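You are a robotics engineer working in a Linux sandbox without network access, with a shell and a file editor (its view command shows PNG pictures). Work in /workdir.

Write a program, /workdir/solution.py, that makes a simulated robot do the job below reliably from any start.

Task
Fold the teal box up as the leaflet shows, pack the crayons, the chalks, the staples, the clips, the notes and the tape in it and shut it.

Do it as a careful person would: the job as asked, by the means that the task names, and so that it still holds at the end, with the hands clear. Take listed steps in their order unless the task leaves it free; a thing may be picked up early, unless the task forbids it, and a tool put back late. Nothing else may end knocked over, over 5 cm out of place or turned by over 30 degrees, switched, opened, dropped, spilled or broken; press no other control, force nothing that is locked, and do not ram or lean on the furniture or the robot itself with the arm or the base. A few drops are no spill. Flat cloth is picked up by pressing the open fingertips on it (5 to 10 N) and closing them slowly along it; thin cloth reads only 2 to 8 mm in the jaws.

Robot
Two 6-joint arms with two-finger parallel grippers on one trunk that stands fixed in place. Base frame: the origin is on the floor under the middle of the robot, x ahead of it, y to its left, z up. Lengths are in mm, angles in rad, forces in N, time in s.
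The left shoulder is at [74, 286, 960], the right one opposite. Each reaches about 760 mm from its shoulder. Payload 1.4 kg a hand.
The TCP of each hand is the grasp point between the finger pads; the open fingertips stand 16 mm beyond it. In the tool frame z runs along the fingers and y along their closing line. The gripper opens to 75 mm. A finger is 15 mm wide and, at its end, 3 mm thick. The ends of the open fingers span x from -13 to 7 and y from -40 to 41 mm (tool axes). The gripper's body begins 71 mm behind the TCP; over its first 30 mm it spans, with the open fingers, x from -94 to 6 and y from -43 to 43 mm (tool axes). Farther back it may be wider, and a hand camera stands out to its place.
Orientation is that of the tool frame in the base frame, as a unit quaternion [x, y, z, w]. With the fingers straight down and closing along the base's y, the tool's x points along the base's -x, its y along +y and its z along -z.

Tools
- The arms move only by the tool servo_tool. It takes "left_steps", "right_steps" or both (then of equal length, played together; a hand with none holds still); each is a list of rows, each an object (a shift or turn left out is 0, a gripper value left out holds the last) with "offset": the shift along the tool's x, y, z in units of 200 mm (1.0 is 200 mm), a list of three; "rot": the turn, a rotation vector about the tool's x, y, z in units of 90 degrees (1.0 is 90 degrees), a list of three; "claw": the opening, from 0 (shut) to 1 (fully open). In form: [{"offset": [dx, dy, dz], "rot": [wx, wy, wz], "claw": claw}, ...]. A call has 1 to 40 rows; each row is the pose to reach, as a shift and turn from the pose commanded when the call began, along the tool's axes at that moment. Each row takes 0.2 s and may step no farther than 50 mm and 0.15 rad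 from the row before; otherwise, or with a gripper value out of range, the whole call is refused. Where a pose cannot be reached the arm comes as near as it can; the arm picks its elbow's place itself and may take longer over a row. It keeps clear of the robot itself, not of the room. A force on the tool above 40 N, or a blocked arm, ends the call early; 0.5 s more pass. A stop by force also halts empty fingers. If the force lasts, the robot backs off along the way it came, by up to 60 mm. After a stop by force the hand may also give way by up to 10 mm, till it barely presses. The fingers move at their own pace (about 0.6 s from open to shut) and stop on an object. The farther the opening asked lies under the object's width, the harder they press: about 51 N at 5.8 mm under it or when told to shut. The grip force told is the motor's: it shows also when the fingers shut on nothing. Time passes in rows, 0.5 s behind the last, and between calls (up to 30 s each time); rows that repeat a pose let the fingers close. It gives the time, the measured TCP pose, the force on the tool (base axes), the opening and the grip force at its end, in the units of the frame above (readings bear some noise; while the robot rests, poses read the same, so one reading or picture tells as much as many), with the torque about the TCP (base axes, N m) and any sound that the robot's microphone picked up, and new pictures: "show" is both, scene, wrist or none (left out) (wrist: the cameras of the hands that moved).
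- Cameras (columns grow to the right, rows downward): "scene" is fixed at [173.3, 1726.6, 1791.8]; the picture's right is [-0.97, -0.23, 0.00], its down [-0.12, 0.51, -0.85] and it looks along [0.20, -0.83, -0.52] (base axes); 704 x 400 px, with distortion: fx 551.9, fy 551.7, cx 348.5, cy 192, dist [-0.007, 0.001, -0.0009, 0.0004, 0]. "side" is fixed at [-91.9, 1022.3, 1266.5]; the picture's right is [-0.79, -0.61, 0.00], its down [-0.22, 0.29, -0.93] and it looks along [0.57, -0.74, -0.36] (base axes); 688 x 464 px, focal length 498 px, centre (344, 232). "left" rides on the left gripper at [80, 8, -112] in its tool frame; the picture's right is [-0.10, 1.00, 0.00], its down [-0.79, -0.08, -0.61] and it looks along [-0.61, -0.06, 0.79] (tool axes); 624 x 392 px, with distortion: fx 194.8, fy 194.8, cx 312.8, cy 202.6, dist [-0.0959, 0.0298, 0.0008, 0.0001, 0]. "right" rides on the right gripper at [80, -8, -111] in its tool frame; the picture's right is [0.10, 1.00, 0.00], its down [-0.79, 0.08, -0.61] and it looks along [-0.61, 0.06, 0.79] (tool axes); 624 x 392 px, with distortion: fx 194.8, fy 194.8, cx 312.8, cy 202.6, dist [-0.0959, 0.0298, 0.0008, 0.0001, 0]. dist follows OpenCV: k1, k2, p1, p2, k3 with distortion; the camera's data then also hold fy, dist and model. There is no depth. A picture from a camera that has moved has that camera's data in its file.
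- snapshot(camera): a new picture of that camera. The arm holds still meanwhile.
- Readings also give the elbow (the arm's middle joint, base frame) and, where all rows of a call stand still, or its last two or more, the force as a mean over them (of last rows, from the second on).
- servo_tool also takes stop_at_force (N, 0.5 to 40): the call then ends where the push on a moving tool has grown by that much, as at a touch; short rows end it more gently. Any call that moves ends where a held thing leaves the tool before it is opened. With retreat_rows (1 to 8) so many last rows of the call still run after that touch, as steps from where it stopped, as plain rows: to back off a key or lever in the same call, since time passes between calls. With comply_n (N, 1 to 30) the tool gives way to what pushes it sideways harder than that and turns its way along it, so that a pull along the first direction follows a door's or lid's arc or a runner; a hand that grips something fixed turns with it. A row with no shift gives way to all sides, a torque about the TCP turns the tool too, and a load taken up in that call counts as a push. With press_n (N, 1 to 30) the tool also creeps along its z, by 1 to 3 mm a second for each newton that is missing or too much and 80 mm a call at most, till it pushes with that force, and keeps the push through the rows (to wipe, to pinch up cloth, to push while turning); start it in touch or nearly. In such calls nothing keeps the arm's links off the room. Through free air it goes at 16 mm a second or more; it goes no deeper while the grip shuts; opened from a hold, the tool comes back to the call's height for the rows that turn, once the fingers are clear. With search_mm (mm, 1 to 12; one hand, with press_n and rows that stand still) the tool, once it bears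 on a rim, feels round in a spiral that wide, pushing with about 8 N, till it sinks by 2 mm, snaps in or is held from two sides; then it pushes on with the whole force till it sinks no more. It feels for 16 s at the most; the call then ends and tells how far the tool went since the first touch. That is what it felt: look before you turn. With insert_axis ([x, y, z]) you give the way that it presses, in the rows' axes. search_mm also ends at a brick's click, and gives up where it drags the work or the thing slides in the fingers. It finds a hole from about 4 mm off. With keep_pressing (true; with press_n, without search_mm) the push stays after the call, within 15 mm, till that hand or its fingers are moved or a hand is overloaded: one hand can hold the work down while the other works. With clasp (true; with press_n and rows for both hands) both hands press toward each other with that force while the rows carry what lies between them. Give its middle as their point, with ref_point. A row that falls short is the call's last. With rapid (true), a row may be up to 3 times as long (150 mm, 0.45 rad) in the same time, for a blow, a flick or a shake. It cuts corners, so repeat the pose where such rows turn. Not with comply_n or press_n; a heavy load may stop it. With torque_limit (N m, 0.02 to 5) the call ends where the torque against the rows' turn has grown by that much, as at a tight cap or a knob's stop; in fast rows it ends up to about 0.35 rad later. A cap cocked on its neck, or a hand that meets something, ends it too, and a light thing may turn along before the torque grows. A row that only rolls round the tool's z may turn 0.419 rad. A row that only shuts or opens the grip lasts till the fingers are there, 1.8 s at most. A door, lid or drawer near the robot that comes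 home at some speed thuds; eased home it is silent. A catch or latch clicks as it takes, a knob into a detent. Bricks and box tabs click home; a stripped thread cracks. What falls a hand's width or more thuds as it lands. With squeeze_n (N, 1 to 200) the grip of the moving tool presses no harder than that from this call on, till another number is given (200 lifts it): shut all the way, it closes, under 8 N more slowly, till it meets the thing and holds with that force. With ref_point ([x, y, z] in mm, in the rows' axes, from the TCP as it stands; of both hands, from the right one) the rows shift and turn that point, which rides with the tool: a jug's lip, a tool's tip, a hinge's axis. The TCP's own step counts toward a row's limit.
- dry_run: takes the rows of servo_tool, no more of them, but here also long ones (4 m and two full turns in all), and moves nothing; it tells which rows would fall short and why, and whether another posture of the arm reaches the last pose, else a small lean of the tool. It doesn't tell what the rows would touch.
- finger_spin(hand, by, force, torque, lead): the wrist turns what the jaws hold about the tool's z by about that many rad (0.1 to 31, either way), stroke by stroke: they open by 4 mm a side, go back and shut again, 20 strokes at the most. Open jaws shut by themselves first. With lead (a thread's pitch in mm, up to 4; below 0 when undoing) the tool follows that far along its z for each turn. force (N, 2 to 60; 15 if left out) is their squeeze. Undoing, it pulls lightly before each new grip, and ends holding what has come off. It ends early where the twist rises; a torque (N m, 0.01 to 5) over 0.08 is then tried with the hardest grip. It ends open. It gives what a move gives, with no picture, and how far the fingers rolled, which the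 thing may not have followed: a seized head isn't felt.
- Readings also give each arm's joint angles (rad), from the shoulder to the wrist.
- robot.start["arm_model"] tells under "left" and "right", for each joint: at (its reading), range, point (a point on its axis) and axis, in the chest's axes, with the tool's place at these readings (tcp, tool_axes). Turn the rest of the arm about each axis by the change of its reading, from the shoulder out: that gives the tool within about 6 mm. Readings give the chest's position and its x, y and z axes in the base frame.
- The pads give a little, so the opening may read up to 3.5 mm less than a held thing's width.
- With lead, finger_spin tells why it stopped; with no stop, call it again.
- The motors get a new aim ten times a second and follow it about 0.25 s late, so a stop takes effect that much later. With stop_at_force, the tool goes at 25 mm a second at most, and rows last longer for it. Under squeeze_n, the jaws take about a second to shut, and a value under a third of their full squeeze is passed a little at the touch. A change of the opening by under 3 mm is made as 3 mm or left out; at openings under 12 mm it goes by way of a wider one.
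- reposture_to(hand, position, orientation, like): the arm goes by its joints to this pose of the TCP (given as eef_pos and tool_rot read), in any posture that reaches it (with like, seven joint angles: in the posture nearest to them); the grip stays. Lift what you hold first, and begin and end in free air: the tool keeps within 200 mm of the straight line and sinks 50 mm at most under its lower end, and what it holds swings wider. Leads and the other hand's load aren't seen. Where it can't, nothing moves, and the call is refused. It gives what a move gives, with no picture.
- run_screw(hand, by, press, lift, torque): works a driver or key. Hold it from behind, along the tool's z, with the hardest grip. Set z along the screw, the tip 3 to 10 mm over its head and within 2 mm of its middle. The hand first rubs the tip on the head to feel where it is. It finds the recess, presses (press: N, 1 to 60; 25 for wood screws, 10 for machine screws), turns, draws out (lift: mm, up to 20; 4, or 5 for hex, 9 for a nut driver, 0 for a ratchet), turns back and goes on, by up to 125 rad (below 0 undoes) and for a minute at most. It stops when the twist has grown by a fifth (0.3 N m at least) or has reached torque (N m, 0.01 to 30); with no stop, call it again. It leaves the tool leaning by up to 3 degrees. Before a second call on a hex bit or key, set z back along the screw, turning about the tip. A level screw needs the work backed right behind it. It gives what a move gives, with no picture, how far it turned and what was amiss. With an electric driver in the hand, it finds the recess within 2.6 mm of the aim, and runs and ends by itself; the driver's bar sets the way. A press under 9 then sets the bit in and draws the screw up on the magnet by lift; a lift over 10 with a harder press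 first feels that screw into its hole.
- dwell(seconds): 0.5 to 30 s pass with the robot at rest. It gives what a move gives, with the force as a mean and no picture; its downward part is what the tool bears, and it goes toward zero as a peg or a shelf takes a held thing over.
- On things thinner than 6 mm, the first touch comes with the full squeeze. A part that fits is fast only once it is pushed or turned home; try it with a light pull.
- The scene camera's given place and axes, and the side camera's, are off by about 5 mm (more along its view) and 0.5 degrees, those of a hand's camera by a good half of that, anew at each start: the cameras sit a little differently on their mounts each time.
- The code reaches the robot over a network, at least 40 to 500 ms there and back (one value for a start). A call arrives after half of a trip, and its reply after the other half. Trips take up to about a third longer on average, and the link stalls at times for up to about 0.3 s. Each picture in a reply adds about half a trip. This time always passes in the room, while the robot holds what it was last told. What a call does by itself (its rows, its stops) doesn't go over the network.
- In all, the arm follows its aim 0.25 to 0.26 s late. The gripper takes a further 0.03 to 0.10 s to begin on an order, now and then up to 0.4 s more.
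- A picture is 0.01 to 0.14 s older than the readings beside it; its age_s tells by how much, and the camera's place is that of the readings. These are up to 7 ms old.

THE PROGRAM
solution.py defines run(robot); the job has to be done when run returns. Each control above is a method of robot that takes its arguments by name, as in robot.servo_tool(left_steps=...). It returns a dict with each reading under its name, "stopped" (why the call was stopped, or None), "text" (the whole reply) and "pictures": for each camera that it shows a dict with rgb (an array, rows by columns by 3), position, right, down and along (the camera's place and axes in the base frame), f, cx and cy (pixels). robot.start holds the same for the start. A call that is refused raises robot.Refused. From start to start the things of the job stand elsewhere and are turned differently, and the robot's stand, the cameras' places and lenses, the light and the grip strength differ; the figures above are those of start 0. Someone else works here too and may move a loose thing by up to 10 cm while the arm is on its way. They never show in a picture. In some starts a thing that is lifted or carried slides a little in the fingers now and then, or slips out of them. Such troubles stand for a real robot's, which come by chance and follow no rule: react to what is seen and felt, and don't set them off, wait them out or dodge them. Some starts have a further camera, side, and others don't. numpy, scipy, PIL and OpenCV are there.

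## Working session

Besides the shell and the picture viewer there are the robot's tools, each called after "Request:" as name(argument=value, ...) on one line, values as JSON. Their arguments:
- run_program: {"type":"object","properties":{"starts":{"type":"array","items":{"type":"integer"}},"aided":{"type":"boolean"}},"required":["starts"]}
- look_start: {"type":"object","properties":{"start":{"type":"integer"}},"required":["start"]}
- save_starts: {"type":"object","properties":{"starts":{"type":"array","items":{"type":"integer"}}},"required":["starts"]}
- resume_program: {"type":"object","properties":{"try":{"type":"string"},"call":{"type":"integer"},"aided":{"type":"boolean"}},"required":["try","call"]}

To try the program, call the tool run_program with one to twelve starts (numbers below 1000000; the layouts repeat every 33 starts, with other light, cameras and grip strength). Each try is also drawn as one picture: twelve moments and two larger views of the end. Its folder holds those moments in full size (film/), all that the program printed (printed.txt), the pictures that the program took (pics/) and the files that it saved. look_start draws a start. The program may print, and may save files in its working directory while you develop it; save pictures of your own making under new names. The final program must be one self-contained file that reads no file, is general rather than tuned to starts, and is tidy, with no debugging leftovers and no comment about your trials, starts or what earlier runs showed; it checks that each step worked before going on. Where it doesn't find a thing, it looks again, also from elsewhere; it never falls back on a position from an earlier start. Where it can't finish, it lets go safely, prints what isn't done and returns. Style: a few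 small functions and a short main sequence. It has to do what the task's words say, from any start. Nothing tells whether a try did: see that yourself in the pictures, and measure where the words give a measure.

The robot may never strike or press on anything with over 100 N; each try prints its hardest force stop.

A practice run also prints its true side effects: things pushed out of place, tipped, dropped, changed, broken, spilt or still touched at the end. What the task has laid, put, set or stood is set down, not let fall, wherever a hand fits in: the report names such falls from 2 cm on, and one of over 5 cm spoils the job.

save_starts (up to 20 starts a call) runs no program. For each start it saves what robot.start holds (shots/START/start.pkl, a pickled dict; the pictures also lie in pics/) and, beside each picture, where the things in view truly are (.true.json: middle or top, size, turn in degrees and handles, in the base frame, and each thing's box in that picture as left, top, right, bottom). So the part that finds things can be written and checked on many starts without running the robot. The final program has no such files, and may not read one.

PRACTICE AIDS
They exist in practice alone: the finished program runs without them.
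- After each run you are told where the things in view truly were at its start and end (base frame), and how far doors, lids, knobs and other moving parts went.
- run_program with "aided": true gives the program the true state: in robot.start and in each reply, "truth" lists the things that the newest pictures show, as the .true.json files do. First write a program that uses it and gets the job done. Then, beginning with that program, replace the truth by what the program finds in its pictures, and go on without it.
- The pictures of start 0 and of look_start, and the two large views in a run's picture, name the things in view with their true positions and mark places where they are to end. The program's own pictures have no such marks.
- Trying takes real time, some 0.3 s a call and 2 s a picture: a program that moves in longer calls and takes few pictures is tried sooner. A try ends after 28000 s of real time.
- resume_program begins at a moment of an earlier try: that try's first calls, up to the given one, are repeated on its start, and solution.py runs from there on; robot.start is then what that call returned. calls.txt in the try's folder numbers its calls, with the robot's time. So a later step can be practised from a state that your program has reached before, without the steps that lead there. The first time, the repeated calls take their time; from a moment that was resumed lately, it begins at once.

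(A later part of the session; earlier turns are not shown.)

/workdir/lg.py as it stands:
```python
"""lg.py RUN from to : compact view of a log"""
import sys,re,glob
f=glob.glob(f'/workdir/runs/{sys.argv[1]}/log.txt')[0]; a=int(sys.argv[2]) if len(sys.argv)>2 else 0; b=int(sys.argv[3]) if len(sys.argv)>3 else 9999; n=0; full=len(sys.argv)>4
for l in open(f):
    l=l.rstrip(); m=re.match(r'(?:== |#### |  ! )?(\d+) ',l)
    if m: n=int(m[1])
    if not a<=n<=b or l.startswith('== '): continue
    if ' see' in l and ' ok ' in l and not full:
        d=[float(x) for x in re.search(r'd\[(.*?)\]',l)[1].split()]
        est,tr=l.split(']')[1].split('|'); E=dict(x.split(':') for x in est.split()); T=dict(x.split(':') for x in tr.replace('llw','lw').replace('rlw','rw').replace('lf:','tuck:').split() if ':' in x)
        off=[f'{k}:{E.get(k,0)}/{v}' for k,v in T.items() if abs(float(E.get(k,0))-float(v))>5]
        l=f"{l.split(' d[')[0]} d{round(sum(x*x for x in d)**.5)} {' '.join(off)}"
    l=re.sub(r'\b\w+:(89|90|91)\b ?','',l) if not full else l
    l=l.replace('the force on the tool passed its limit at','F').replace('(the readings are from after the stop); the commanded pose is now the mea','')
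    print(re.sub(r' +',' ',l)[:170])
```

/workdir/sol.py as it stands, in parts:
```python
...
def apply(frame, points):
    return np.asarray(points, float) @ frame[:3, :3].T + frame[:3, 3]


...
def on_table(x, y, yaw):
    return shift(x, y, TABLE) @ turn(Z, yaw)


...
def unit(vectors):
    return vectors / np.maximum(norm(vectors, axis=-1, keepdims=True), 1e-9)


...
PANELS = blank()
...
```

```bash
cd /workdir; python3 lg.py 089_start5 797 1200 | cut -c1-190; python3 lg.py 089_start9 783 993 | grep -v " ok " | cut -c1-150 | head -70
```

```text
797 set [-3.6 -1.9 1.2] r [-63.6 12.1 9.2] F [ 1.1 -1.8 4.5] o 47.6 lbe:82 iw:93 wt:86 bw:28 box 383,132,741 -37 t0
#### 801 pack clips
 left choose 2
 locate clips 1.2 [ 479. -104. 150.] [1.2]
 locate clips 1.3 [ 479. -105. -29.] [1.3]
811 touch [ 0.6 -0.2 9.2] l [ 227.8 -130.8 23.8] F [-8.6 2.5 8.2] o 62.1 wt:86 iw:93 rbe:84 box 383,132,741 -37 t0
816 seel ok 0.78/0.03 d10 
820 set [-2.6 -0.1 2.5] l [-2.6 13.9 10.5] F [-1.6 -1.4 8.7] o 37.5 iw:93 wt:86 bw:28 lbe:82 rbe:84 box 383,132,741 -37 t0
#### 824 pack chalks
 left choose 4
 locate chalks 1.3 [ 442. -186. 149.] [1.3]
 locate chalks 1.4 [ 437. -184. 149.] [1.4]
833 touch [ 0.7 -6.6 11.1] l [ 247.4 -233.1 21.4] F [-4.2 0.9 7.6] o 67.4 wt:86 iw:93 rbe:84 box 383,132,741 -37 t0
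838 seel ok 0.86/0.01 d1 
842 set [-3.8 0.1 0.5] l [-63.8 15.2 27.2] F [-1.7 -1.3 9.4] o 43.7 lbe:82 iw:93 wt:86 bw:28 rbe:84 box 383,132,741 -37 t0
#### 846 pack tape
 left choose 2
 locate tape 1.9 [ 511. -130. -2.] [1.9]
 left choose 4
 locate tape 2.6 [ 504. -138. 110.] [2.6]
 locate tape 2.6 [ 505. -137. 119.] [2.6]
858 touch [ 2. -2.2 9.3] l [ 274.6 -151.5 20.4] F [-7.1 0.2 8.5] o 66.5 wt:86 iw:93 rbe:84 box 383,132,741 -37 t0
 ! 861 ['heard: thud']
 left choose 4
 locate tape 2.2 [ 499. -126. 5.] [2.2]
 locate tape 2.6 [ 503. -126. 91.] [2.6]
878 touch [ 2.5 -3.2 9.7] l [ 267.5 -144.3 20.9] F [-1.5 1.3 9.2] o 66.9 wt:86 iw:93 rbe:84 box 383,132,741 -37 t0
883 seel ok 0.84/0.01 d3 
887 set [-1.5 -0.5 1.8] l [58.5 14.7 10.6] F [-1.4 -0.9 6.8] o 42.1 rbe:84 iw:93 wt:86 bw:28 lbe:82 box 383,132,741 -37 t0
#### 891 pack staples
 right choose 20
 locate staples 2.8 [ 565. -155. -30.] [2.8]
 locate staples 2.0 [ 562. -153. 150.] [2.]
901 touch [-4.5 -1. -3.6] r [ 320.2 -130.6 6.1] F [-0.4 -0. 5.9] o 57.5 llw:103 rbe:84 wt:86 iw:93 box 383,132,741 -37 t0
906 seer ok 0.72/0.02 d5 
910 set [-0.6 -3. 1.9] r [-0.6 11. 27.9] F [-0.2 -0.8 5.5] o 33.6 iw:93 wt:86 bw:28 lbe:82 rbe:84 box 383,132,741 -37 t0
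#### 914 pack notes
 right choose 22
 locate notes 1.8 [607. -82. 151.] [1.8]
920 touch [-2.6 -2.9 -4.6] r [313.5 -42.8 14.1] F [-1.8 -2.3 4.4] o 74.5 rbe:84 llw:103 rlw:103 iw:93 box 383,132,741 -37 t0
 ! 923 ['heard: thud', 'stopped in row 8 (right hand): the held thing left the tool; the commanded pose is now the measured one']
#### 923 recover
 right choose 22
 locate notes 5.6 [622. -22. -24.] [5.6]
#### 937 seek notes
 locate notes 3.1 [618. -9. 61.] [3.1 4. 4.8 5. ]
 left choose 6
 locate notes 4.7 [643. -22. 150.] [4.7]
#### 960 seek notes
 locate notes 3.5 [619. -7. 59.] [3.5 3.9 4.9 4.9]
 left choose 6
 locate notes 4.3 [642. -22. 61.] [4.3]
 locate notes 5.2 [645. -23. 61.] [5.2]
#### 986 seek notes
 locate notes 3.5 [620. -10. 54.] [ 3.5 4.5 5. 5. 20.9]
 left choose 8
 locate notes 4.2 [640. -23. -22.] [4.2]
 locate notes 5.2 [647. -22. 58.] [5.2]
#### 1012 seek notes
 locate notes 3.7 [620. -9. 55.] [3.7 4.2 4.9 5.2]
 left choose 8
 locate notes 4.1 [642. -24. -21.] [4.1]
 locate notes 5.1 [647. -20. 58.] [5.1]
#### 1038 seek notes
 locate notes 2.9 [617. -9. 56.] [2.9 4.1 4.9 5. ]
 left choose 6
 locate notes 4.4 [642. -23. 59.] [4.4]
 locate notes 5.1 [644. -23. -11.] [5.1]
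#### 1064 seek notes
 locate notes 2.6 [618. -9. 56.] [ 2.6 4.3 4.6 5.1 20.6]
 left choose 6
 locate notes 4.6 [642. -23. -20.] [4.6]
#### 1087 seek notes
 locate notes 2.8 [620. -9. 148.] [2.8 4.2 4.8 4.9]
 left choose 7
 locate notes 4.8 [643. -23. 60.] [4.8]
#### 1110 seek notes
 locate notes 2.9 [617. -8. 56.] [2.9 4. 4.6 5.2]
Given up, as the notes could not be packed. Not done: packing; shutting the lid.
#### 1130 recover
 evidence 33 by 201
#### 783 pack_all
 left arrange 1543 -> [421. 252. -19.] [ 22. 445. 222. 3.] hops [(np.int32(0), 13)]
#### 794 pack tape
 left choose 3
 locate tape 1.2 [579. -3. 120.] [1.2]
 locate tape 1.3 [581. -0. -2.] [1.3]
803 touch [-2.2 1.4 4.5] l [ 239.7 -179.4 15.6] F [-2.3 0.8 8.6] o 66.7 wt:86 iw:93 rbe:85 box 430,241,741 -21 t0
812 set [-3.4 1.5 6.4] l [56.6 15.5 14.4] F [-2.4 -0.7 8.1] o 41.1 rbe:85 iw:93 wt:86 bw:30 lbe:84 box 430,241,741 -21 t0
#### 816 pack chalks
 left arrange 229 -> [419. 223. 10.] [30. 4.] hops [(np.int32(0), 3)]
 right choose 30
 locate chalks 2.9 [ 598. -174. 11.] [2.9]
 locate chalks 3.1 [ 599. -175. 12.] [3.1]
836 touch [-4.8 -2.3 -5.8] r [ 109.8 -425.6 5.4] F [-2.2 1. 5.8] o 67.8 lf:67 llw:103 lbe:84 rlw:103 bw:30 box 427,215,741 8 t0
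845 set [-1.3 0. 2. ] r [-61.3 15.2 10.7] F [-1.7 -3.3 5. ] o 43.5 lbe:84 iw:93 wt:86 bw:29 box 427,216,741 8 t0
#### 849 pack crayons
 locate crayons 2.1 [ 705. -149. 11.] [2.1]
 locate crayons 1.7 [ 706. -150. 11.] [1.7]
859 drawn r [ 128. -386.8 9.5] F [ 4.5 -1. 2.2] o 0.0 llw:103 lf:67 lbe:84 rlw:103 box 426,215,741 8 t0
 right choose 44
 locate crayons 2.1 [ 689. -149. 9.] [2.1]
 right choose 38
 locate crayons 2.3 [ 693. -153. 11.] [2.3]
869 touch [-2.6 -2.7 -4.9] r [ 211.6 -423.4 13.2] F [-2.7 0.5 4.8] o 71.8 llw:103 lf:67 lbe:84 rlw:103 bw:29 box 426,215,741 8 t0
878 set [-2.9 0.4 1.5] r [-62.9 15.5 28.2] F [-1.7 -1.6 4. ] o 47.7 lbe:84 iw:93 wt:86 bw:29 box 426,216,741 8 t0
#### 882 pack clips
 left arrange 527 -> [413. 197. -20.] [33. 6.] hops [(np.int32(0), 4)]
 right choose 43
 locate clips 2.0 [580. -88. 11.] [2.]
 locate clips 1.8 [581. -86. 12.] [1.8]
903 touch [-4.5 -0.2 -4.5] r [ 261.6 -204.7 6.9] F [-1.5 -1.3 5.2] o 61.6 llw:103 wt:86 iw:93 lbe:84 box 421,191,741 -22 t0
912 set [-2.5 -1.3 -0.4] r [-2.5 13.9 8.4] F [-0.7 -4.6 4.9] o 37.6 iw:93 wt:86 bw:29 lbe:84 box 421,191,741 -22 t0
#### 916 pack staples
 locate staples 2.6 [697. -68. 15.] [2.6]
923 drawn r [ 278. -216. 9.] F [2.2 1.1 3.5] o 0.0 llw:103 wt:86 iw:93 lbe:84 box 421,191,741 -22 t0
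 right choose 47
 locate staples 3.1 [677. -74. 11.] [3.1]
 locate staples 2.2 [683. -66. 9.] [2.2]
 locate staples 2.1 [684. -63. 9.] [2.1]
937 drawn r [ 261. -218.2 7. ] F [1.2 0.9 2. ] o 0.0 llw:103 wt:86 iw:93 lbe:84 box 421,191,741 -22 t0
 right choose 47
 locate staples 2.2 [577. -94. 16.] [2.2]
 locate staples 2.4 [577. -96. 16.] [2.4]
947 touch [-4.1 -2.5 -5.1] r [ 263.2 -218.8 11.1] F [-2.7 -2.8 6.2] o 57.9 llw:103 wt:86 iw:93 lbe:84 box 421,191,741 -22 t0
956 set [-3.4 -2.5 -2. ] r [-3.4 12.6 24.7] F [ 0.1 -4.2 3.4] o 33.6 iw:93 wt:86 bw:29 lbe:84 box 421,192,741 -22 t0
#### 960 pack notes
 locate notes 1.2 [684. 19. 100.] [1.2]
969 drawn l [ 253.9 -131.1 18.6] F [3.9 0.8 3.7] o 0.0 iw:93 wt:86 rbe:83 box 421,192,741 -22 t0
 left arrange 70 -> [409. 201. -21.] [70. 23.] hops []
 left arrange 70 -> [409. 201. -21.] [70. 23.] hops []
 left arrange 70 -> [409. 201. -21.] [70. 23.] hops []
 right choose 102
 locate notes 1.6 [610. 3. 20.] [1.6]
 locate notes 1.7 [611. 4. 19.] [1.7]
980 touch [-3.4 -2.7 -4.9] r [ 260. -113.8 11.6] F [-4.2 -5.9 5.1] o 74.6 rbe:83 llw:103 wt:86 iw:93 box 421,192,741 -22 t0
989 set [-1.7 -0.2 0.4] r [58.3 15. 27.1] F [-1.3 -1.1 4. ] o 49.4 rbe:83 iw:93 wt:86 bw:29 lbe:84 box 421,192,741 -22 t0
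#### 993 shut_lid
 left choose hold [ -0. -75. 42.] cost 28 hands 32 walls 37 own 3
#### 993 lower_lid
```

```bash
cd /workdir; grep -h "  ! " runs/089_*/log.txt runs/087_*/log.txt | sed 's/[0-9.]\+/N/g' | cut -c1-200 | sort | uniq -c | sort -rn | head -20; echo; python3 lg.py 089_start14 325 420 | cut -c1-200 | grep -v evidence | head -70
```

```text
     26   ! N ['right hand out of reach, approached as far as the arm can: row N (row N: the arm would meet the other arm; short by N mm and N rad)']
     14   ! N ['stopped in row N (left hand): the held thing left the tool; the commanded pose is now the measured one']
     12   ! N ["left hand out of reach, approached as far as the arm can: row N (row N: the arm would meet the robot's body; short by N mm and N rad)"]
     10   ! N ['stopped in row N (right hand): the arm was blocked (hand on something outside); the commanded pose is now the measured one']
     10   ! N ['stopped in row N (left hand): the force on the tool passed its limit at N N (the readings are from after the stop); the commanded pose is now the mea']
     10   ! N ['left hand out of reach, approached as far as the arm can: row N (row N: the arm would meet the other arm; short by N mm and N rad)']
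      8   ! N ['heard: click, click']
      6   ! N ['left hand out of reach, approached as far as the arm can: row N (row N: joint N at its end (N is at the shoulder); short by N mm and N rad)']
      6   ! N ["right hand out of reach, approached as far as the arm can: row N (row N: the arm can't take that pose from this posture; short by N mm and N ra"]
      3   ! N ['left hand out of reach, approached as far as the arm can: row N (row N: the arm would meet the other arm; short by N mm and N rad)', 'the right forearm leant on something, up to N N']
      2   ! N ['stopped in row N (left hand): the force on the tool passed its limit at N N (the readings are from after the stop); the commanded pose is now the me']
      2   ! N ['stopped in row N (left hand): the arm was blocked (hand on something outside); the commanded pose is now the measured one']
      2   ! N ['heard: thud', 'stopped in row N (right hand): the held thing left the tool; the commanded pose is now the measured one']
      1   ! N ['the left forearm leant on something, up to N N']
      1   ! N ['right hand out of reach, approached as far as the arm can: row N (row N: joint N at its end (N is at the shoulder); short by N mm and N rad)']
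      1   ! N ['heard: thud']
      1   ! N ["right hand out of reach, approached as far as the arm can: row N (row N: the arm can't take that pose from this posture; short by N mm and N rad"]

327 seel ok 0.98/0.02 d4 fw:32/26
 left choose hold [ 0. 55. 3.] cost 8 hands 52 walls 17 own 7
331 seer ok 0.89/0.01 d7 
337 seel ok 0.86/0.02 d12 
340 roll l [ 23.1 -73.3 63.3] F [-1.5 -4.5 4. ] o 54.8 wt:50 iw:12 fw:93 rfe:122 lfe:113 rs:82 rbe:-43 box 420,254,741 -172 t0
342 roll l [ 23.9 -73.7 53.9] F [ 0.1 -1.9 10.9] o 55.1 wt:59 iw:26 fw:92 rfe:102 lfe:102 rs:84 rbe:-42 box 420,254,741 -172 t0
344 roll l [ 24.1 -74.5 49.6] F [ 1.1 -3.8 18.8] o 54.8 wt:49 iw:56 rfe:100 lfe:100 rs:84 rbe:-42 box 420,254,741 -172 t0
346 roll l [ 38.4 -65.5 8.3] F [-0.8 -2.7 5.5] o 28.5 iw:70 wt:85 rbe:-42 box 420,254,741 -172 t0
348 roll l [ 36.9 -74.7 8.3] F [ 2.1 -0.9 9.4] o 8.5 iw:110 wt:70 rbe:-42 box 420,254,741 -172 t0
355 rocked l [ 25.2 -67.5 7.3] F [-2.5 -0.1 17.7] o 8.9 iw:108 wt:72 box 435,248,741 -172 t0
 left choose 0
359 seel BAD 0.62/0.05 d[-0. 0. 0.] rbe:-40 lbe:-35 | iw:63 wt:43 fw:51 rfe:86 lfe:86 rs:88 ls:88 box 439,240,742 -173 t0
362 seel BAD 0.47/0.10 d[-0. 0. 0.] rbe:-40 lbe:-35 | rbe:-42 rs:88 rfe:86 iw:63 wt:43 box 439,240,742 -173 t0
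365 seel ok 0.68/0.03 d23 /63 /43 /51
368 seel BAD 0.66/0.04 d[ 0. 0. -0.] rbe:-38 lbe:-35 | iw:63 wt:43 fw:51 lfe:86 rfe:86 ls:88 rs:88 box 439,240,742 -173 t0
371 seel BAD 0.47/0.08 d[ 0. 0. -0.] rbe:-35 lbe:-35 | rbe:-42 rs:88 rfe:86 iw:63 wt:43 box 439,240,742 -173 t0
374 seel ok 0.81/0.02 d2 /63 /43 /51
378 top l [ 1.4 -64.1 44.7] F [-0.2 -0.1 17.9] o 0.0 iw:73 wt:51 fw:48 rfe:87 lfe:88 box 439,240,742 -173 t0
 left choose 0
382 seel BAD 0.89/0.13 d[-0. 0. 0.] rbe:-40 lbe:-35 | iw:63 wt:43 fw:48 rfe:87 lfe:88 box 438,240,742 -173 t0
385 seel BAD 0.52/0.09 d[-0. -0. 0.] rbe:-37 lbe:-35 | rbe:-42 rfe:87 iw:63 wt:43 box 438,240,742 -173 t0
388 seel ok 0.68/0.03 d7 /63 /43 /48
394 rocked l [ 10.3 -81.3 9.3] F [-0.6 -2.1 16.5] o 4.5 iw:37 wt:60 rfe:75 lfe:74 rs:85 ls:86 box 445,220,742 -171 t1
 left choose 0
398 seel BAD 0.55/0.08 d[ 0. 0. -0.] rbe:-36 lbe:-35 | iw:44 wt:45 fw:14 lfe:74 rfe:75 ls:86 rs:85 box 445,202,742 -172 t0
401 seel BAD 0.69/0.26 d[ 0. 0. -0.] rbe:-41 lbe:-35 | rs:85 rbe:-42 rfe:75 iw:44 fw:14 wt:45 box 445,202,742 -172 t0
404 seel BAD 0.52/0.05 d[ 0. 0. -0.] rbe:-33 lbe:-35 | iw:44 wt:45 fw:14 lfe:74 rfe:75 ls:86 rs:85 box 445,202,742 -172 t0
407 seel BAD 0.77/0.15 d[ 0. 0. -0.] rbe:-36 lbe:-35 | rs:85 ls:86 iw:44 rfe:75 lfe:74 rbe:-42 fw:14 box 445,202,742 -172 t0
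410 seel BAD 0.66/0.30 d[ 0. 0. -0.] wt:106 rbe:-40 lbe:-35 | rs:85 rfe:75 iw:44 rbe:-42 fw:14 wt:45 lfe:74 box 445,202,742 -172 t0
413 seel BAD 0.69/0.40 d[ 0. 0. -0.] wt:16 rbe:-36 lbe:-35 | ls:86 lfe:74 iw:44 lbe:-33 fw:14 wt:45 rfe:75 box 445,202,742 -172 t0
416 seel ok 0.74/0.02 d17 /44 wt:100/45 /14 /74 /75
419 seel BAD 0.27/0.12 d[0. 0. 0.] wt:100 rbe:-35 lbe:-35 | iw:44 lfe:74 rfe:75 ls:86 rs:85 fw:14 wt:45 box 445,202,742 -172 t0
```

```bash
cd /workdir; cat > st1.py <<'E'
import re,glob,numpy as np
from sol import *
rows=[]
for f in sorted(glob.glob('runs/08[5679]_*/log.txt')):
    name=None; last=None; pend=None
    for l in open(f):
        m=re.match(r'#### \d+ (\w+) ?(.*)',l)
        if m: name=m[2].strip() if m[1]=='crease' else None if m[1]!='recover' else name
        b=re.search(r'box (-?\d+),(-?\d+),\d+ (-?\d+)',l)
        m=re.match(r'(\d+) (pry|fold|flat) .*?([lr]) \[',l)
        if m and name and last is not None and pend is None:
            sh=np.array([60,300 if m[3]=='l' else -300,0]); F=on_table(*last); out=F[:3,:3]@PANELS[name][1]; h=apply(F,PANELS[name][1]*PANELS[name][2]+(Y*200 if 'wing' in name else 0))
            rad=unit((h-sh)*[1,1,0]); pend=[f[5:-8],int(m[1]),name,m[2],rad@out,norm((h-sh)[:2]),h,rad,last]
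        elif m and pend and m[2]=='flat': pend[3]='flat'
        elif b and ' see' in l:
            last=[float(x) for x in b.groups()]
            if pend:
                d=apply(on_table(*last)@inv(on_table(*pend[8])),pend[6])-pend[6]; rows.append((*pend[:6],d@pend[7],norm(d))); pend=None
for kind in ('side','wing','tuck'):
  for step in ('pry','fold','flat'):
    R=sorted((r for r in rows if kind in r[2] and r[3]==step),key=lambda r:r[4])
    print(kind,step,' '.join(f'{r[4]:.1f}:{r[6]:.0f}' + (f'/{r[7]:.0f}' if r[7]>abs(r[6])+6 else '') for r in R))
E
python3 st1.py
```

```text
side pry -0.6:-1 -0.6:-1 -0.6:-2 -0.5:-0 -0.5:-0 -0.5:-0 -0.4:-1 -0.4:0 -0.2:1 -0.2:1 -0.2:-0 -0.1:1 -0.1:0 -0.1:-0 -0.0:0 0.1:2 0.1:0 0.2:1 0.2:1 0.2:1 0.3:0 0.3:0 0.3:-0 0.3:-2 0.3:-1 0.3:-3/13 0.3:-1 0.3:1 0.4:-1 0.4:0 0.4:0 0.5:0 0.5:-5/12 0.5:-1 0.5:1 0.5:1 0.6:0 0.6:-3 0.6:-21/35 0.6:1 0.7:-2 0.7:-15/24 0.7:-12/19 0.7:-5 0.7:-1 0.7:-1 0.7:-8/17 0.9:-5 0.9:-15 0.9:-4 0.9:-25
side fold -0.6:1 -0.6:-1 -0.5:2 -0.5:1 -0.5:3 -0.4:-2 -0.4:-1 -0.2:1 -0.2:0 -0.2:2/32 -0.2:-3 -0.2:1 -0.2:1 -0.1:4/16 -0.1:0 -0.1:0 -0.1:0 -0.1:-3 -0.0:-0 0.1:-0 0.1:-0 0.2:0 0.2:0 0.2:0 0.2:1 0.3:1 0.3:0 0.3:0 0.3:-17 0.3:-1 0.3:1 0.3:1 0.4:-0 0.4:1 0.4:1 0.4:-8 0.4:1 0.5:-10/20 0.5:1 0.6:-1 0.6:-0 0.6:1 0.7:-0 0.7:0 0.7:2 0.8:2 0.8:-7 0.9:-2 0.9:-1
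side flat -0.4:-0 -0.4:9 -0.2:-0 -0.2:1 -0.2:-1 -0.2:-1 -0.2:1 -0.1:-0/8 -0.1:0 -0.1:1 -0.1:1/7 -0.1:-1 -0.1:0 -0.1:1 -0.0:-2 -0.0:0 0.0:0 0.1:0 0.1:0/7 0.1:0 0.1:-0 0.1:1 0.2:1 0.2:-1 0.2:0 0.2:-0 0.2:1 0.2:-0 0.2:-0 0.3:-0 0.3:-1 0.3:-1 0.3:1 0.3:-0 0.3:-1 0.3:0 0.3:0 0.4:-0 0.4:-0 0.4:-0 0.4:0 0.4:-2 0.4:0 0.4:-1 0.5:-4 0.5:-1 0.6:-4 0.6:-0 0.6:-8 0.6:1 0.7:-1 0.7:1 0.7:1 0.7:-1 0.8:-2 0.9:2
wing pry -0.3:1 -0.2:-0 -0.2:-1 0.1:1 0.1:1 0.1:1 0.3:0 0.4:-1 0.4:-0 0.4:-2/9 0.7:-4 0.7:-4 0.7:0 0.7:-10/19 0.7:-13 0.8:-9 0.8:-10
wing fold -0.3:0 -0.2:-0 -0.2:0 0.1:-0 0.1:0 0.1:-1 0.4:-0/6 0.4:1 0.5:0 0.6:1 0.6:-0 0.7:-1
wing flat -0.3:-1 -0.2:-0 -0.2:0 0.1:0 0.1:0 0.1:-0 0.4:0 0.4:-0 0.5:-0 0.6:-0 0.6:-1 0.7:-0
tuck pry 0.0:-4 0.1:0 0.1:-1 1.0:-6 1.0:-17 1.0:-23 1.0:0 1.0:-2 1.0:-2 1.0:-9 1.0:-7 1.0:-5 1.0:-5
tuck fold -0.0:0 0.0:1/20 0.1:0 0.1:0 0.1:-0 0.1:0 1.0:0 1.0:-31 1.0:1 1.0:-0 1.0:-6
tuck flat 
```

```bash
cd /workdir; for r in 089_start0 089_start1 089_start3 089_start4 089_start5 089_start9 089_start17 089_start30 087_start8 087_start5 087_start3; do echo "== $r"; grep -E "^[0-9]+ (roll|rocked|top) |click|blocked" runs/$r/log.txt | head -12 | sed -E 's/ F \[/ F[/; s/(rbe|lbe|bw|lid|lf|llw|rlw):-?[0-9]+ ?//g; s/ +/ /g; s/,741//; s/ t0//' | cut -c1-130; done
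```

```text
== 089_start0
309 roll l [ 26.1 -74.2 62.7] F[-1.1 -6.8 3. ] o 54.5 wt:48 iw:12 fw:92 rfe:112 lfe:99 rs:88 box 412,313 173
311 roll l [ 25.5 -72.4 49.4] F[-1.2 -1.6 5.7] o 55.1 wt:80 iw:11 fw:91 rfe:96 lfe:98 rs:89 box 412,313 173
313 roll l [ 25.5 -72. 40.9] F[-1.5 -2.7 8.1] o 54.8 wt:98 fw:91 iw:15 rfe:94 lfe:92 rs:91 box 412,313 173
315 roll l [ 34.4 -58.8 7.3] F[ 0. -0.9 4.7] o 30.4 iw:54 fw:88 rfe:90 wt:97 rs:91 lfe:90 box 411,313 173
317 roll l [ 34.2 -70.1 6.4] F[3. 2.1 4.4] o 8.7 fw:90 iw:110 rfe:90 wt:70 rs:91 lfe:90 box 411,313 173
 ! 322 ['heard: click, click']
324 rocked l [ 17.7 -68.1 5.8] F[-2.7 -1.5 14.5] o 9.0 fw:90 iw:100 wt:80 rfe:90 lfe:90 rs:91 ls:90 box 409,311 172
332 top l [ 2.1 -68.3 50.2] F[ 2.5 1.7 21.5] o 0.0 wt:86 iw:93 fw:89 rfe:90 lfe:90 rs:91 ls:90 box 410,311,742 172
 ! 620 ['stopped in row 26 (left hand): the arm was blocked (hand on something outside); the commanded pose is now the measured on
 ! 649 ['stopped in row 23 (left hand): the arm was blocked (hand on something outside); the commanded pose is now the measured on
== 089_start1
 ! 391 ['stopped in row 18 (right hand): the arm was blocked (hand on something outside); the commanded pose is now the measured o
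 ! 407 ['stopped in row 18 (right hand): the arm was blocked (hand on something outside); the commanded pose is now the measured o
 ! 423 ['stopped in row 18 (right hand): the arm was blocked (hand on something outside); the commanded pose is now the measured o
 ! 439 ['stopped in row 18 (right hand): the arm was blocked (hand on something outside); the commanded pose is now the measured o
== 089_start3
280 roll l [ 27.1 -75.1 64.4] F[-0.3 -6.6 5.4] o 54.7 wt:43 iw:12 fw:93 rfe:118 rs:81 lfe:123 box 413,295 -175
282 roll l [ 27.4 -73.7 52.6] F[-0.2 -2.3 12.4] o 55.1 wt:59 iw:28 fw:92 rfe:102 lfe:102 rs:84 box 413,295 -175
284 roll l [ 26.9 -74.2 50.2] F[ 3.1 -4.2 21.5] o 54.7 wt:51 iw:54 fw:91 rfe:100 lfe:100 rs:85 box 413,295 -175
286 roll l [ 38.7 -62.5 9.2] F[-1.9 -0.4 3.6] o 28.1 iw:64 rfe:90 fw:89 wt:91 rs:89 lfe:90 box 413,295 -174
291 roll l [ 37.5 -71.9 9.4] F[2.9 0.3 8.7] o 8.3 rfe:90 fw:90 iw:110 wt:70 rs:90 lfe:90 box 413,295 -175
298 rocked l [ 26.6 -67.6 6.2] F[-2.4 -0.8 16.3] o 8.6 rfe:90 fw:90 iw:107 wt:74 rs:89 lfe:90 ls:90 box 427,291 -175
 ! 308 ['heard: click, click']
309 top l [ 2.1 -66.8 49.1] F[ 0.7 0.7 18.9] o 0.0 wt:82 iw:97 fw:89 rfe:90 lfe:90 rs:89 ls:90 box 430,292 -175
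== 089_start4
371 roll l [ 18.4 -74.4 60.3] F[-2.7 -6.5 2.4] o 54.5 wt:52 iw:12 fw:91 rfe:109 rs:91 lfe:99 box 428,313 170
373 roll l [ 17.7 -73.7 46.4] F[-1.8 -1.9 4.9] o 55.1 wt:84 iw:11 fw:91 rfe:95 rs:91 lfe:97 box 428,312 170
375 roll l [ 18.1 -73. 39.4] F[-1.2 -3. 8.5] o 54.9 wt:98 fw:91 iw:15 rfe:93 rs:91 lfe:93 box 428,312 170
377 roll l [ 20.4 -60.2 8.3] F[-0.8 -1. 6.3] o 30.2 iw:53 fw:91 wt:98 rfe:91 rs:91 lfe:92 box 428,313 170
379 roll l [ 20.4 -72.6 7.5] F[2.4 2. 3.2] o 8.5 fw:90 iw:110 wt:70 rfe:90 rs:91 lfe:90 box 428,312 170
 ! 384 ['heard: click, click']
386 rocked l [ 14.5 -68.5 5. ] F[-3. -1.4 14.7] o 9.0 fw:90 iw:100 wt:80 rfe:90 lfe:90 rs:91 ls:91 box 429,309,742 171
394 top l [ 2.4 -67.1 48.7] F[-1.1 -0.5 20.4] o 0.0 wt:86 iw:93 fw:89 rfe:90 lfe:90 rs:91 ls:91 box 430,309,742 171
== 089_start5
377 roll l [ 32.4 -67.7 64. ] F[-0.7 -6. 4. ] o 54.7 wt:41 iw:12 fw:91 rfe:108 ls:83 lfe:99 box 376,299 174
379 roll l [ 30.8 -64.7 49.9] F[-1.6 -1.8 5.4] o 55.2 wt:75 iw:11 fw:91 rfe:94 ls:87 lfe:97 box 376,299 174
381 roll l [ 31.3 -61.4 38.2] F[-1.5 -2. 6.7] o 55.0 wt:98 fw:91 iw:14 rfe:92 ls:90 lfe:92 box 376,299 174
383 roll l [ 36.4 -52. 12. ] F[-0.6 -1. 7.1] o 30.4 iw:53 fw:91 wt:98 rfe:91 ls:90 lfe:91 box 376,299 174
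385 roll l [ 32.2 -65.3 11.5] F[4.2 3. 6.2] o 8.7 fw:90 iw:109 wt:71 rfe:90 ls:90 lfe:90 box 377,301 172
392 rocked l [ 22.6 -65.2 5.3] F[-3.5 -0.8 14.6] o 9.0 fw:90 iw:101 wt:80 rfe:90 lfe:90 rs:90 ls:91 box 364,301 168
 ! 402 ['heard: click, click']
403 top l [ 2.6 -67.9 50.2] F[-1. -0. 19.4] o 0.0 wt:86 iw:93 fw:89 rfe:90 lfe:90 rs:90 ls:91 box 369,303,742 168
== 089_start9
 ! 374 ['stopped in row 18 (right hand): the arm was blocked (hand on something outside); the commanded pose is now the measured o
408 roll l [ 33.9 -63.4 59.3] F[-0.7 -6.2 4.4] o 54.7 wt:48 iw:12 fw:92 rfe:111 ls:82 lfe:99 box 435,252 150
410 roll l [ 33.1 -63.1 45.8] F[-2. -1.5 5.2] o 55.0 wt:81 iw:11 fw:91 rfe:96 ls:88 lfe:98 box 435,252 150
412 roll l [ 34. -58.5 35.7] F[-0.7 -1.1 8.3] o 55.0 wt:98 fw:91 iw:15 rfe:94 ls:91 lfe:93 box 435,252 150
414 roll l [ 44.1 -48.2 3.5] F[-0.2 -1.5 5.4] o 30.2 iw:55 fw:88 rfe:90 wt:97 ls:91 rs:91 box 435,252 150
416 roll l [ 40.5 -61.8 5.2] F[3.2 2.6 2.7] o 8.8 fw:90 iw:109 rfe:90 wt:71 ls:91 rs:91 box 437,253 149
 ! 421 ['heard: click, click']
423 rocked l [ 25. -62.4 2.6] F[-4.5 -2.2 14.7] o 9.0 fw:90 iw:101 wt:80 rfe:90 lfe:90 rs:91 ls:91 box 428,258 146
434 top l [ 2.9 -68.4 46.7] F[-0.6 -0.5 18.4] o 0.0 wt:86 iw:93 fw:89 rfe:90 lfe:90 rs:91 ls:91 box 432,257,742 145
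== 089_start17
 ! 263 ['stopped in row 18 (right hand): the arm was blocked (hand on something outside); the commanded pose is now the measured o
 ! 282 ['stopped in row 18 (right hand): the arm was blocked (hand on something outside); the commanded pose is now the measured o
 ! 298 ['stopped in row 18 (right hand): the arm was blocked (hand on something outside); the commanded pose is now the measured o
 ! 314 ['stopped in row 18 (right hand): the arm was blocked (hand on something outside); the commanded pose is now the measured o
336 roll l [ 30. -56.6 57.8] F[ 1.6 -3.5 3.6] o 54.8 wt:57 iw:11 fw:92 rfe:117 ls:82 lfe:103 box 446,170 140
338 roll l [ 32. -56. 42.8] F[-1.8 -1.5 4.9] o 55.1 wt:84 iw:12 fw:91 rfe:97 ls:89 lfe:97 box 446,170 140
340 roll l [ 36.6 -46.8 27.6] F[-2.4 -1.3 4.7] o 55.1 wt:98 iw:18 fw:91 rfe:92 ls:90 rs:90 box 446,170 140
342 roll l [ 42. -47.2 3.5] F[-0.5 -3.3 6.8] o 30.3 iw:54 fw:88 rfe:90 wt:97 ls:90 rs:90 box 446,171 139
344 roll l [ 40.5 -61.2 5.2] F[3.2 2.7 3.3] o 8.9 fw:90 iw:109 rfe:90 wt:72 ls:90 rs:90 box 447,171 139
 ! 349 ['heard: click, click']
351 rocked l [ 22.3 -60.5 3.6] F[-3.6 -1.7 12.6] o 8.9 fw:90 iw:100 wt:80 rfe:90 lfe:90 rs:90 ls:90 box 439,177,742 137
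362 top l [ 2.2 -66. 44.7] F[ 0.5 0.7 17.6] o 0.0 wt:86 iw:93 fw:90 rfe:90 lfe:90 rs:90 ls:90 box 440,177 137
== 089_start30
288 roll l [ 31.6 -58.5 58.3] F[-1.6 -5.4 3.7] o 54.7 wt:59 iw:12 fw:91 rfe:110 rs:87 lfe:100 ls:83 box 424,198 137
290 roll l [ 32.1 -58.9 39.4] F[-2.8 -1.4 1.6] o 55.2 wt:89 iw:12 fw:91 rfe:94 rs:89 lfe:95 ls:89 box 424,198 137
292 roll l [ 37.7 -56.6 27.1] F[-1.7 -1.7 1.2] o 55.2 wt:47 fw:76 rfe:89 rs:90 lfe:89 ls:91 box 424,198 137
297 roll l [ 42.8 -74.6 12.2] F[ 1.2 -3.6 8.8] o 30.0 rfe:88 fw:66 wt:55 iw:3 rs:90 lfe:88 ls:91 box 422,196 137
299 roll l [ 41.3 -74.9 21.8] F[ 4.1 1.8 14.4] o 6.9 rfe:89 wt:22 fw:80 iw:-2 rs:88 lfe:89 ls:91 box 422,196 137
332 roll l [ 32.2 -36.4 56.5] F[ 1.6 -9.2 -0.7] o 72.7 iw:1 wt:41 fw:90 rfe:90 ls:90 rs:88 box 412,193,743 142 t1
334 roll l [ 38.1 -57.2 40.9] F[ 2.1 -3.4 10.4] o 49.3 iw:10 wt:76 fw:61 rfe:87 ls:90 lfe:88 box 408,191 144
336 roll l [ 39.5 -67.9 26.6] F[-0.6 -4.3 9.8] o 49.0 iw:15 wt:102 fw:46 rfe:90 ls:91 lfe:90 box 408,191 144
341 roll l [ 42.9 -75.5 11.4] F[-1.2 -6.1 8. ] o 30.5 fw:51 wt:55 iw:3 rfe:88 ls:90 lfe:88 box 407,190 144
343 roll l [ 38.8 -63. 22.6] F[ 3.5 2.1 14.7] o 2.7 wt:6 fw:87 iw:-2 rfe:89 ls:90 lfe:89 box 407,190 144
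367 roll l [ 33. -32.8 55.1] F[ 1.1 -9.3 -1.1] o 72.9 iw:2 wt:31 fw:90 rfe:90 ls:90 rs:90 box 397,186 150
372 roll l [ 41.1 -44.7 23.7] F[-0.7 -2.4 -0.5] o 45.4 fw:53 wt:26 rfe:87 ls:90 lfe:88 box 388,173 151
== 087_start8
291 roll l [-24. -69.3 77. ] F[-1.4 -5.5 1.8] o 55.0 iw:13 wt:22 rs:79 fw:93 lfe:117 rfe:104 box 488,100 -109
293 roll l [-23. -55.1 55.8] F[ 0.8 -3. 6.5] o 55.2 wt:65 iw:13 fw:92 rs:83 lfe:107 rfe:107 box 488,100 -110
295 roll l [-22.4 -62.5 32.6] F[0.2 0.7 6.4] o 55.6 wt:98 fw:90 iw:28 lfe:90 rs:90 rfe:90 box 488,100 -110
297 roll l [-22. -56. 7.7] F[0.3 2.1 7.1] o 29.8 iw:58 fw:90 wt:97 lfe:90 rs:90 rfe:90 box 488,101 -109
299 roll l [-20.3 -63.6 9.1] F[0.5 5. 0.1] o 8.8 fw:90 iw:107 wt:74 lfe:90 rs:90 rfe:90 box 487,101 -109
323 roll l [-19.6 -68.2 71.7] F[-0.9 1.9 0.1] o 54.8 wt:78 iw:101 fw:90 rs:90 lfe:90 rfe:90 box 487,101 -109
324 roll l [-19.6 -68.2 71.7] F[-0.9 1.9 0.1] o 54.8 wt:78 iw:101 fw:90 rs:90 lfe:90 rfe:90 box 487,101 -109
326 roll l [-19.7 -88.1 25.2] F[-1.1 -0.4 0. ] o 54.8 fw:90 wt:79 iw:100 lfe:90 rs:90 rfe:90 box 487,101 -109
328 roll l [-21.4 -71.4 10.9] F[ 0.1 -1.9 8.8] o 29.8 fw:90 iw:100 wt:79 lfe:90 rs:90 rfe:90 box 489,101 -110
 ! 329 ['heard: click, click']
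330 roll l [-21. -69.7 11.7] F[0.3 3.8 3.8] o 8.4 fw:90 iw:100 wt:80 lfe:90 rs:90 rfe:90 box 489,101 -110
337 rocked l [-13.7 -68. 9. ] F[ 3.2 1.9 15.3] o 8.8 fw:90 iw:100 wt:81 lfe:90 rfe:90 ls:90 rs:90 box 493,99,742 -110
== 087_start5
 ! 471 ['stopped in row 16 (right hand): the arm was blocked (hand on something outside); the commanded pose is now the measured o
494 roll l [ 30.1 -67.8 67.2] F[-1.3 -8. 1.1] o 54.5 iw:12 wt:17 fw:100 rfe:147 box 414,250,742 152
496 roll l [ 29.2 -55.7 51.3] F[-1.5 -4.5 7.2] o 54.7 wt:52 iw:12 fw:102 rfe:146 rs:72 box 414,250 152
498 roll l [ 29.8 -56.9 51. ] F[ 0.6 -2.6 18.9] o 55.0 wt:55 iw:12 fw:103 rfe:144 rs:71 box 414,250 152
500 roll l [ 33.6 -42.4 43.3] F[ 4.8 -0.2 31.8] o 30.4 wt:57 iw:12 fw:102 rfe:146 rs:73 box 414,250 152
502 roll l [ 28.4 -40.6 45.4] F[ 7.4 6.2 29.9] o 0.0 iw:6 wt:65 fw:100 rfe:147 rs:75 box 414,250 152
520 roll l [ 25.6 -79. 66. ] F[-2.1 -2.3 0.1] o 54.5 iw:2 wt:62 fw:82 rfe:88 box 415,250 152
522 roll l [ 36.8 -62.3 47.4] F[ 0.3 -4.5 5.4] o 54.7 wt:53 rfe:86 fw:68 rs:85 box 415,250 152
524 roll l [ 38.6 -70.1 29.6] F[-1.7 -2.9 0.1] o 54.5 rfe:86 wt:52 fw:61 rs:85 box 415,250 152
526 roll l [ 47.1 -66.9 10.9] F[ 1.2 -3.9 10.3] o 30.6 rfe:88 fw:80 wt:51 rs:85 box 414,250 152
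528 roll l [ 47. -73.7 21.8] F[ 3.5 0.5 17.6] o 6.4 rfe:89 wt:16 fw:88 iw:-5 rs:78 box 414,250 152
546 roll l [ 25.8 -87.2 68.2] F[-1.8 -3.5 -0.1] o 54.7 iw:1 wt:57 fw:77 rfe:86 box 415,250 152
== 087_start3
285 roll l [ 33.7 -67.5 69.1] F[-0.8 -6.6 2.5] o 54.7 iw:12 wt:18 fw:94 ls:78 rfe:134 lfe:114 box 402,259 172
287 roll l [ 32. -55.7 54. ] F[-1.6 -3.9 9.6] o 54.7 wt:58 iw:12 fw:95 rfe:132 ls:78 lfe:119 box 402,259 172
289 roll l [ 32.1 -56.8 53.7] F[ 3.1 -2.7 23. ] o 55.1 wt:62 iw:14 fw:95 rfe:126 ls:80 lfe:121 box 402,258 172
291 roll l [ 35.9 -43.2 46.7] F[ 8.1 -0.9 37.5] o 30.2 wt:67 iw:14 fw:94 rfe:124 ls:82 rs:82 box 402,258 172
314 roll l [ 31.4 -57.5 72.9] F[-1.6 -2. 0.3] o 54.7 iw:1 wt:42 fw:70 rfe:86 ls:84 rs:84 box 395,209 175
316 roll l [ 31.8 -76.7 46.6] F[-0.9 -4.8 6.5] o 54.7 iw:1 wt:44 fw:49 rfe:82 ls:84 rs:84 box 395,208 175
318 roll l [ 33.7 -76.6 25.7] F[-0.5 -1.5 2.7] o 54.7 fw:53 wt:39 rfe:83 iw:2 ls:82 rs:84 box 395,208 175
320 roll l [ 36.8 -83. 16.5] F[-0.1 -5.1 10.9] o 30.2 fw:62 wt:41 rfe:84 iw:1 ls:82 rs:83 box 395,208 175
356 roll l [ 30.1 -58.7 73.5] F[-1.6 -2.5 -0. ] o 55.1 iw:1 wt:43 fw:72 rfe:86 ls:80 rs:83 box 395,208 176
358 roll l [ 30.6 -76.2 49.1] F[ 0.4 -4.8 8.5] o 55.4 iw:2 wt:46 fw:54 rfe:82 ls:80 rs:83 box 395,208 176
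360 roll l [ 35.1 -79.4 25.2] F[-0.1 -2.1 1.3] o 55.1 fw:56 wt:39 rfe:83 iw:2 ls:80 rs:82 box 395,208 176
362 roll l [ 37. -84. 17.8] F[ 0.7 -5.5 11.9] o 31.0 fw:66 wt:40 rfe:85 iw:1 ls:79 rs:82 box 395,208 176
```

```bash
cd /workdir; for r in 089_start1 089_start14 089_start4 089_start17 089_start0; do echo "=== $r"; grep -n -B4 -A1 -E "robot's body|other arm|leant" runs/$r/log.txt | grep -v evidence | sed -E 's/d\[[^]]*\].*\| / /; s/out of reach, approached as far as the arm can//; s/ +/ /g; s/(\w+:-?[0-9]+ ){3,}/ /' | cut -c1-165 | head -42; done
```

```text
=== 089_start1
171-#### 333 raise_wall front wall
172- left choose 5
173-337 seel ok 0.77/0.00  box 318,284,741 10 t0
174-342 tip l [106.2 -73.3 54.5] F [-1.4 1.2 7.9] o 2.2  box 327,225,810 7 t67
175: ! 345 ["left hand : row 16 (row 16: the arm would meet the robot's body; short by 9.0 mm and 0.087 rad)"]
176-#### 345 recover
--
182-#### 350 lock_wall
183-#### 350 roll_flap
184- left arrange 148 -> [395. 309. 130.] [16. 0.] hops [(np.int32(0), 10)]
185-353 seel BAD 0.17/0.09  box 320,284,741 9 t0
186: ! 354 ["left hand : row 14 (row 14: the arm would meet the robot's body; short by 13.0 mm and 0.122 rad)"]
187-#### 354 recover
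=== 089_start14
147-#### 299 raise_wall front wall
148- left choose 6
149-303 seel ok 0.78/0.00  box 321,295,741 8 t0
150-308 tip l [106.3 -66.6 53.3] F [-1.7 1.9 4.1] o 2.1  box 324,239,811 6 t69
151: ! 311 ["left hand : row 16 (row 16: the arm would meet the robot's body; short by 8.0 mm and 0.087 rad)"]
152-#### 311 recover
=== 089_start4
219-#### 438 fold_ear right back ear
220- left choose hold [0. 0. 3.] cost 103 hands -16 walls 14 own 2
221-441 seer ok 0.96/0.01  box 328,190,741 -99 t0
222-447 seel ok 0.91/0.01  box 328,190,741 -99 t0
223: ! 448 ['left hand : row 3 (row 3: the arm would meet the other arm; short by 10.0 mm and 0.0 rad)']
224-#### 448 recover
225: ! 450 ['left hand : row 1 (row 1: the arm would meet the other arm; short by 22.0 mm and 0.0 rad)']
226: ! 452 ['right hand : row 1 (row 1: the arm would meet the other arm; short by 14.0 mm and 0.017 rad)']
227: ! 454 ['right hand : row 4 (row 4: the arm would meet the other arm; short by 28.0 mm and 0.07 rad)']
228: ! 455 ['left hand : row 2 (row 2: the arm would meet the other arm; short by 23.0 mm and 0.105 rad)']
229-#### 455 recover
--
231-#### 457 fold_ear left back ear
232-#### 457 fold_ear right back ear
233- left choose hold [ 55. -42. 3.] cost 102 hands -10 walls 8 own 0
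234-460 seer ok 0.91/0.02  box 326,189,741 -99 t0
235: ! 464 ['left hand : row 18 (row 18: the arm would meet the other arm; short by 6.0 mm and 0.017 rad)']
236-#### 464 recover
237: ! 468 ['right hand : row 4 (row 4: the arm would meet the other arm; short by 24.0 mm and 0.0 rad)']
238: ! 469 ['left hand : row 2 (row 2: the arm would meet the other arm; short by 21.0 mm and 0.07 rad)']
239: ! 470 ['right hand : row 2 (row 2: the arm would meet the other arm; short by 30.0 mm and 0.052 rad)']
240: ! 471 ['right hand : row 3 (row 3: the arm would meet the other arm; short by 8.0 mm and 0.017 rad)']
241-#### 471 recover
242: ! 473 ['right hand : row 1 (row 1: the arm would meet the other arm; short by 16.0 mm and 0.0 rad)']
243-#### 475 fold_back
--
441-#### 830 crease tuck
442-#### 830 raise_wall back wall
443- left arrange 292 -> [177. 217. -88.] [292.] hops []
444- left choose 293
445: ! 831 ["left hand : row 16 (row 16: the arm would meet the robot's body; short by 27.0 mm and 0.087 rad)"]
446-#### 831 recover
--
454-853 seel BAD 0.29/0.15  box 178,219,741 -87 t0
455-== 853 
456- left arrange 277 -> [179. 214. -88.] [277.] hops []
457- left choose 292
458: ! 854 ["left hand : row 9 (row 9: the arm would meet the robot's body; short by 7.0 mm and 0.035 rad)"]
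459-#### 854 recover
--
472-#### 864 crease tuck
473-#### 864 raise_wall back wall
=== 089_start17
205-== 394 
206-#### 394 fold_ear right back ear
207- left choose hold [ 0. -0. 3.] cost 98 hands -13 walls 14 own 2
208-397 seer ok 0.96/0.01  box 366,156,741 -104 t0
209: ! 401 ['left hand : row 31 (row 31: the arm would meet the other arm; short by 3.0 mm and 0.017 rad)']
210-#### 401 recover
211: ! 405 ['right hand : row 4 (row 4: the arm would meet the other arm; short by 23.0 mm and 0.0 rad)']
212-411 seer ok 0.96/0.02  box 366,157,741 -104 t0
--
216-== 414 
217- left choose hold [-0. 0. 3.] cost 99 hands -12 walls 14 own 2
218-417 seer ok 0.97/0.01  box 366,157,741 -104 t0
219: ! 421 ['left hand : row 18 (row 18: the arm would meet the other arm; short by 15.0 mm and 0.035 rad)', 'the right forearm leant on something, up to 10 N']
220-#### 421 recover
221: ! 425 ['right hand : row 1 (row 1: the arm would meet the other arm; short by 13.0 mm and 0.017 rad)']
222-431 seer ok 0.97/0.02  box 365,157,741 -104 t0
--
226-== 434 
227- left choose hold [0. 0. 3.] cost 99 hands -12 walls 13 own 2
228-437 seer ok 0.97/0.01  box 365,157,741 -104 t0
229: ! 441 ['left hand : row 18 (row 18: the arm would meet the other arm; short by 14.0 mm and 0.035 rad)', 'the right forearm leant on something, up to 9 N']
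230-#### 441 recover
231: ! 445 ['right hand : row 1 (row 1: the arm would meet the other arm; short by 17.0 mm and 0.017 rad)']
232-451 seer ok 0.97/0.02  box 363,157,741 -104 t0
--
236-== 454 
237- left choose hold [0. 0. 3.] cost 98 hands -12 walls 13 own 2
238-457 seer ok 0.98/0.01  box 363,157,741 -104 t0
239: ! 461 ['left hand : row 18 (row 18: the arm would meet the other arm; short by 12.0 mm and 0.035 rad)', 'the right forearm leant on something, up to 9 N']
240-#### 461 recover
241: ! 465 ['right hand : row 1 (row 1: the arm would meet the other arm; short by 14.0 mm and 0.017 rad)']
242-471 seer ok 0.97/0.02  box 362,157,741 -104 t0
--
246-== 474 
247- left choose hold [0. 0. 3.] cost 96 hands -12 walls 14 own 2
248-477 seer ok 0.96/0.01  box 362,157,741 -104 t0
249: ! 481 ['left hand : row 32 (row 32: the arm would meet the other arm; short by 28.0 mm and 0.087 rad)']
250-#### 481 recover
251: ! 485 ['right hand : row 4 (row 4: the arm would meet the other arm; short by 24.0 mm and 0.0 rad)']
252-491 seer ok 0.96/0.02  box 360,157,741 -104 t0
=== 089_start0
356-== 675 
357-#### 675 raise_wall back wall
358- left arrange 260 -> [254. 294. -72.] [260.] hops []
359- left choose 252
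360: ! 676 ["left hand : row 19 (row 19: the arm would meet the robot's body; short by 10.0 mm and 0.017 rad)"]
361-#### 676 recover
362: ! 678 ["left hand : row 1 (row 1: the arm would meet the robot's body; short by 29.0 mm and 0.035 rad)"]
363: ! 679 ["left hand : row 2 (row 2: the arm would meet the robot's body; short by 13.0 mm and 0.14 rad)"]
364-683 seel ok 0.94/0.01  box 236,298,742 -70 t0
--
378- left arrange 258 -> [253. 293. -73.] [258.] hops []
379- left arrange 258 -> [253. 293. -73.] [258.] hops []
380- left arrange 258 -> [253. 293. -73.] [258.] hops []
381- left choose 308
382: ! 699 ["left hand : row 6 (row 6: the arm would meet the robot's body; short by 11.0 mm and 0.017 rad)"]
383-#### 699 recover
```

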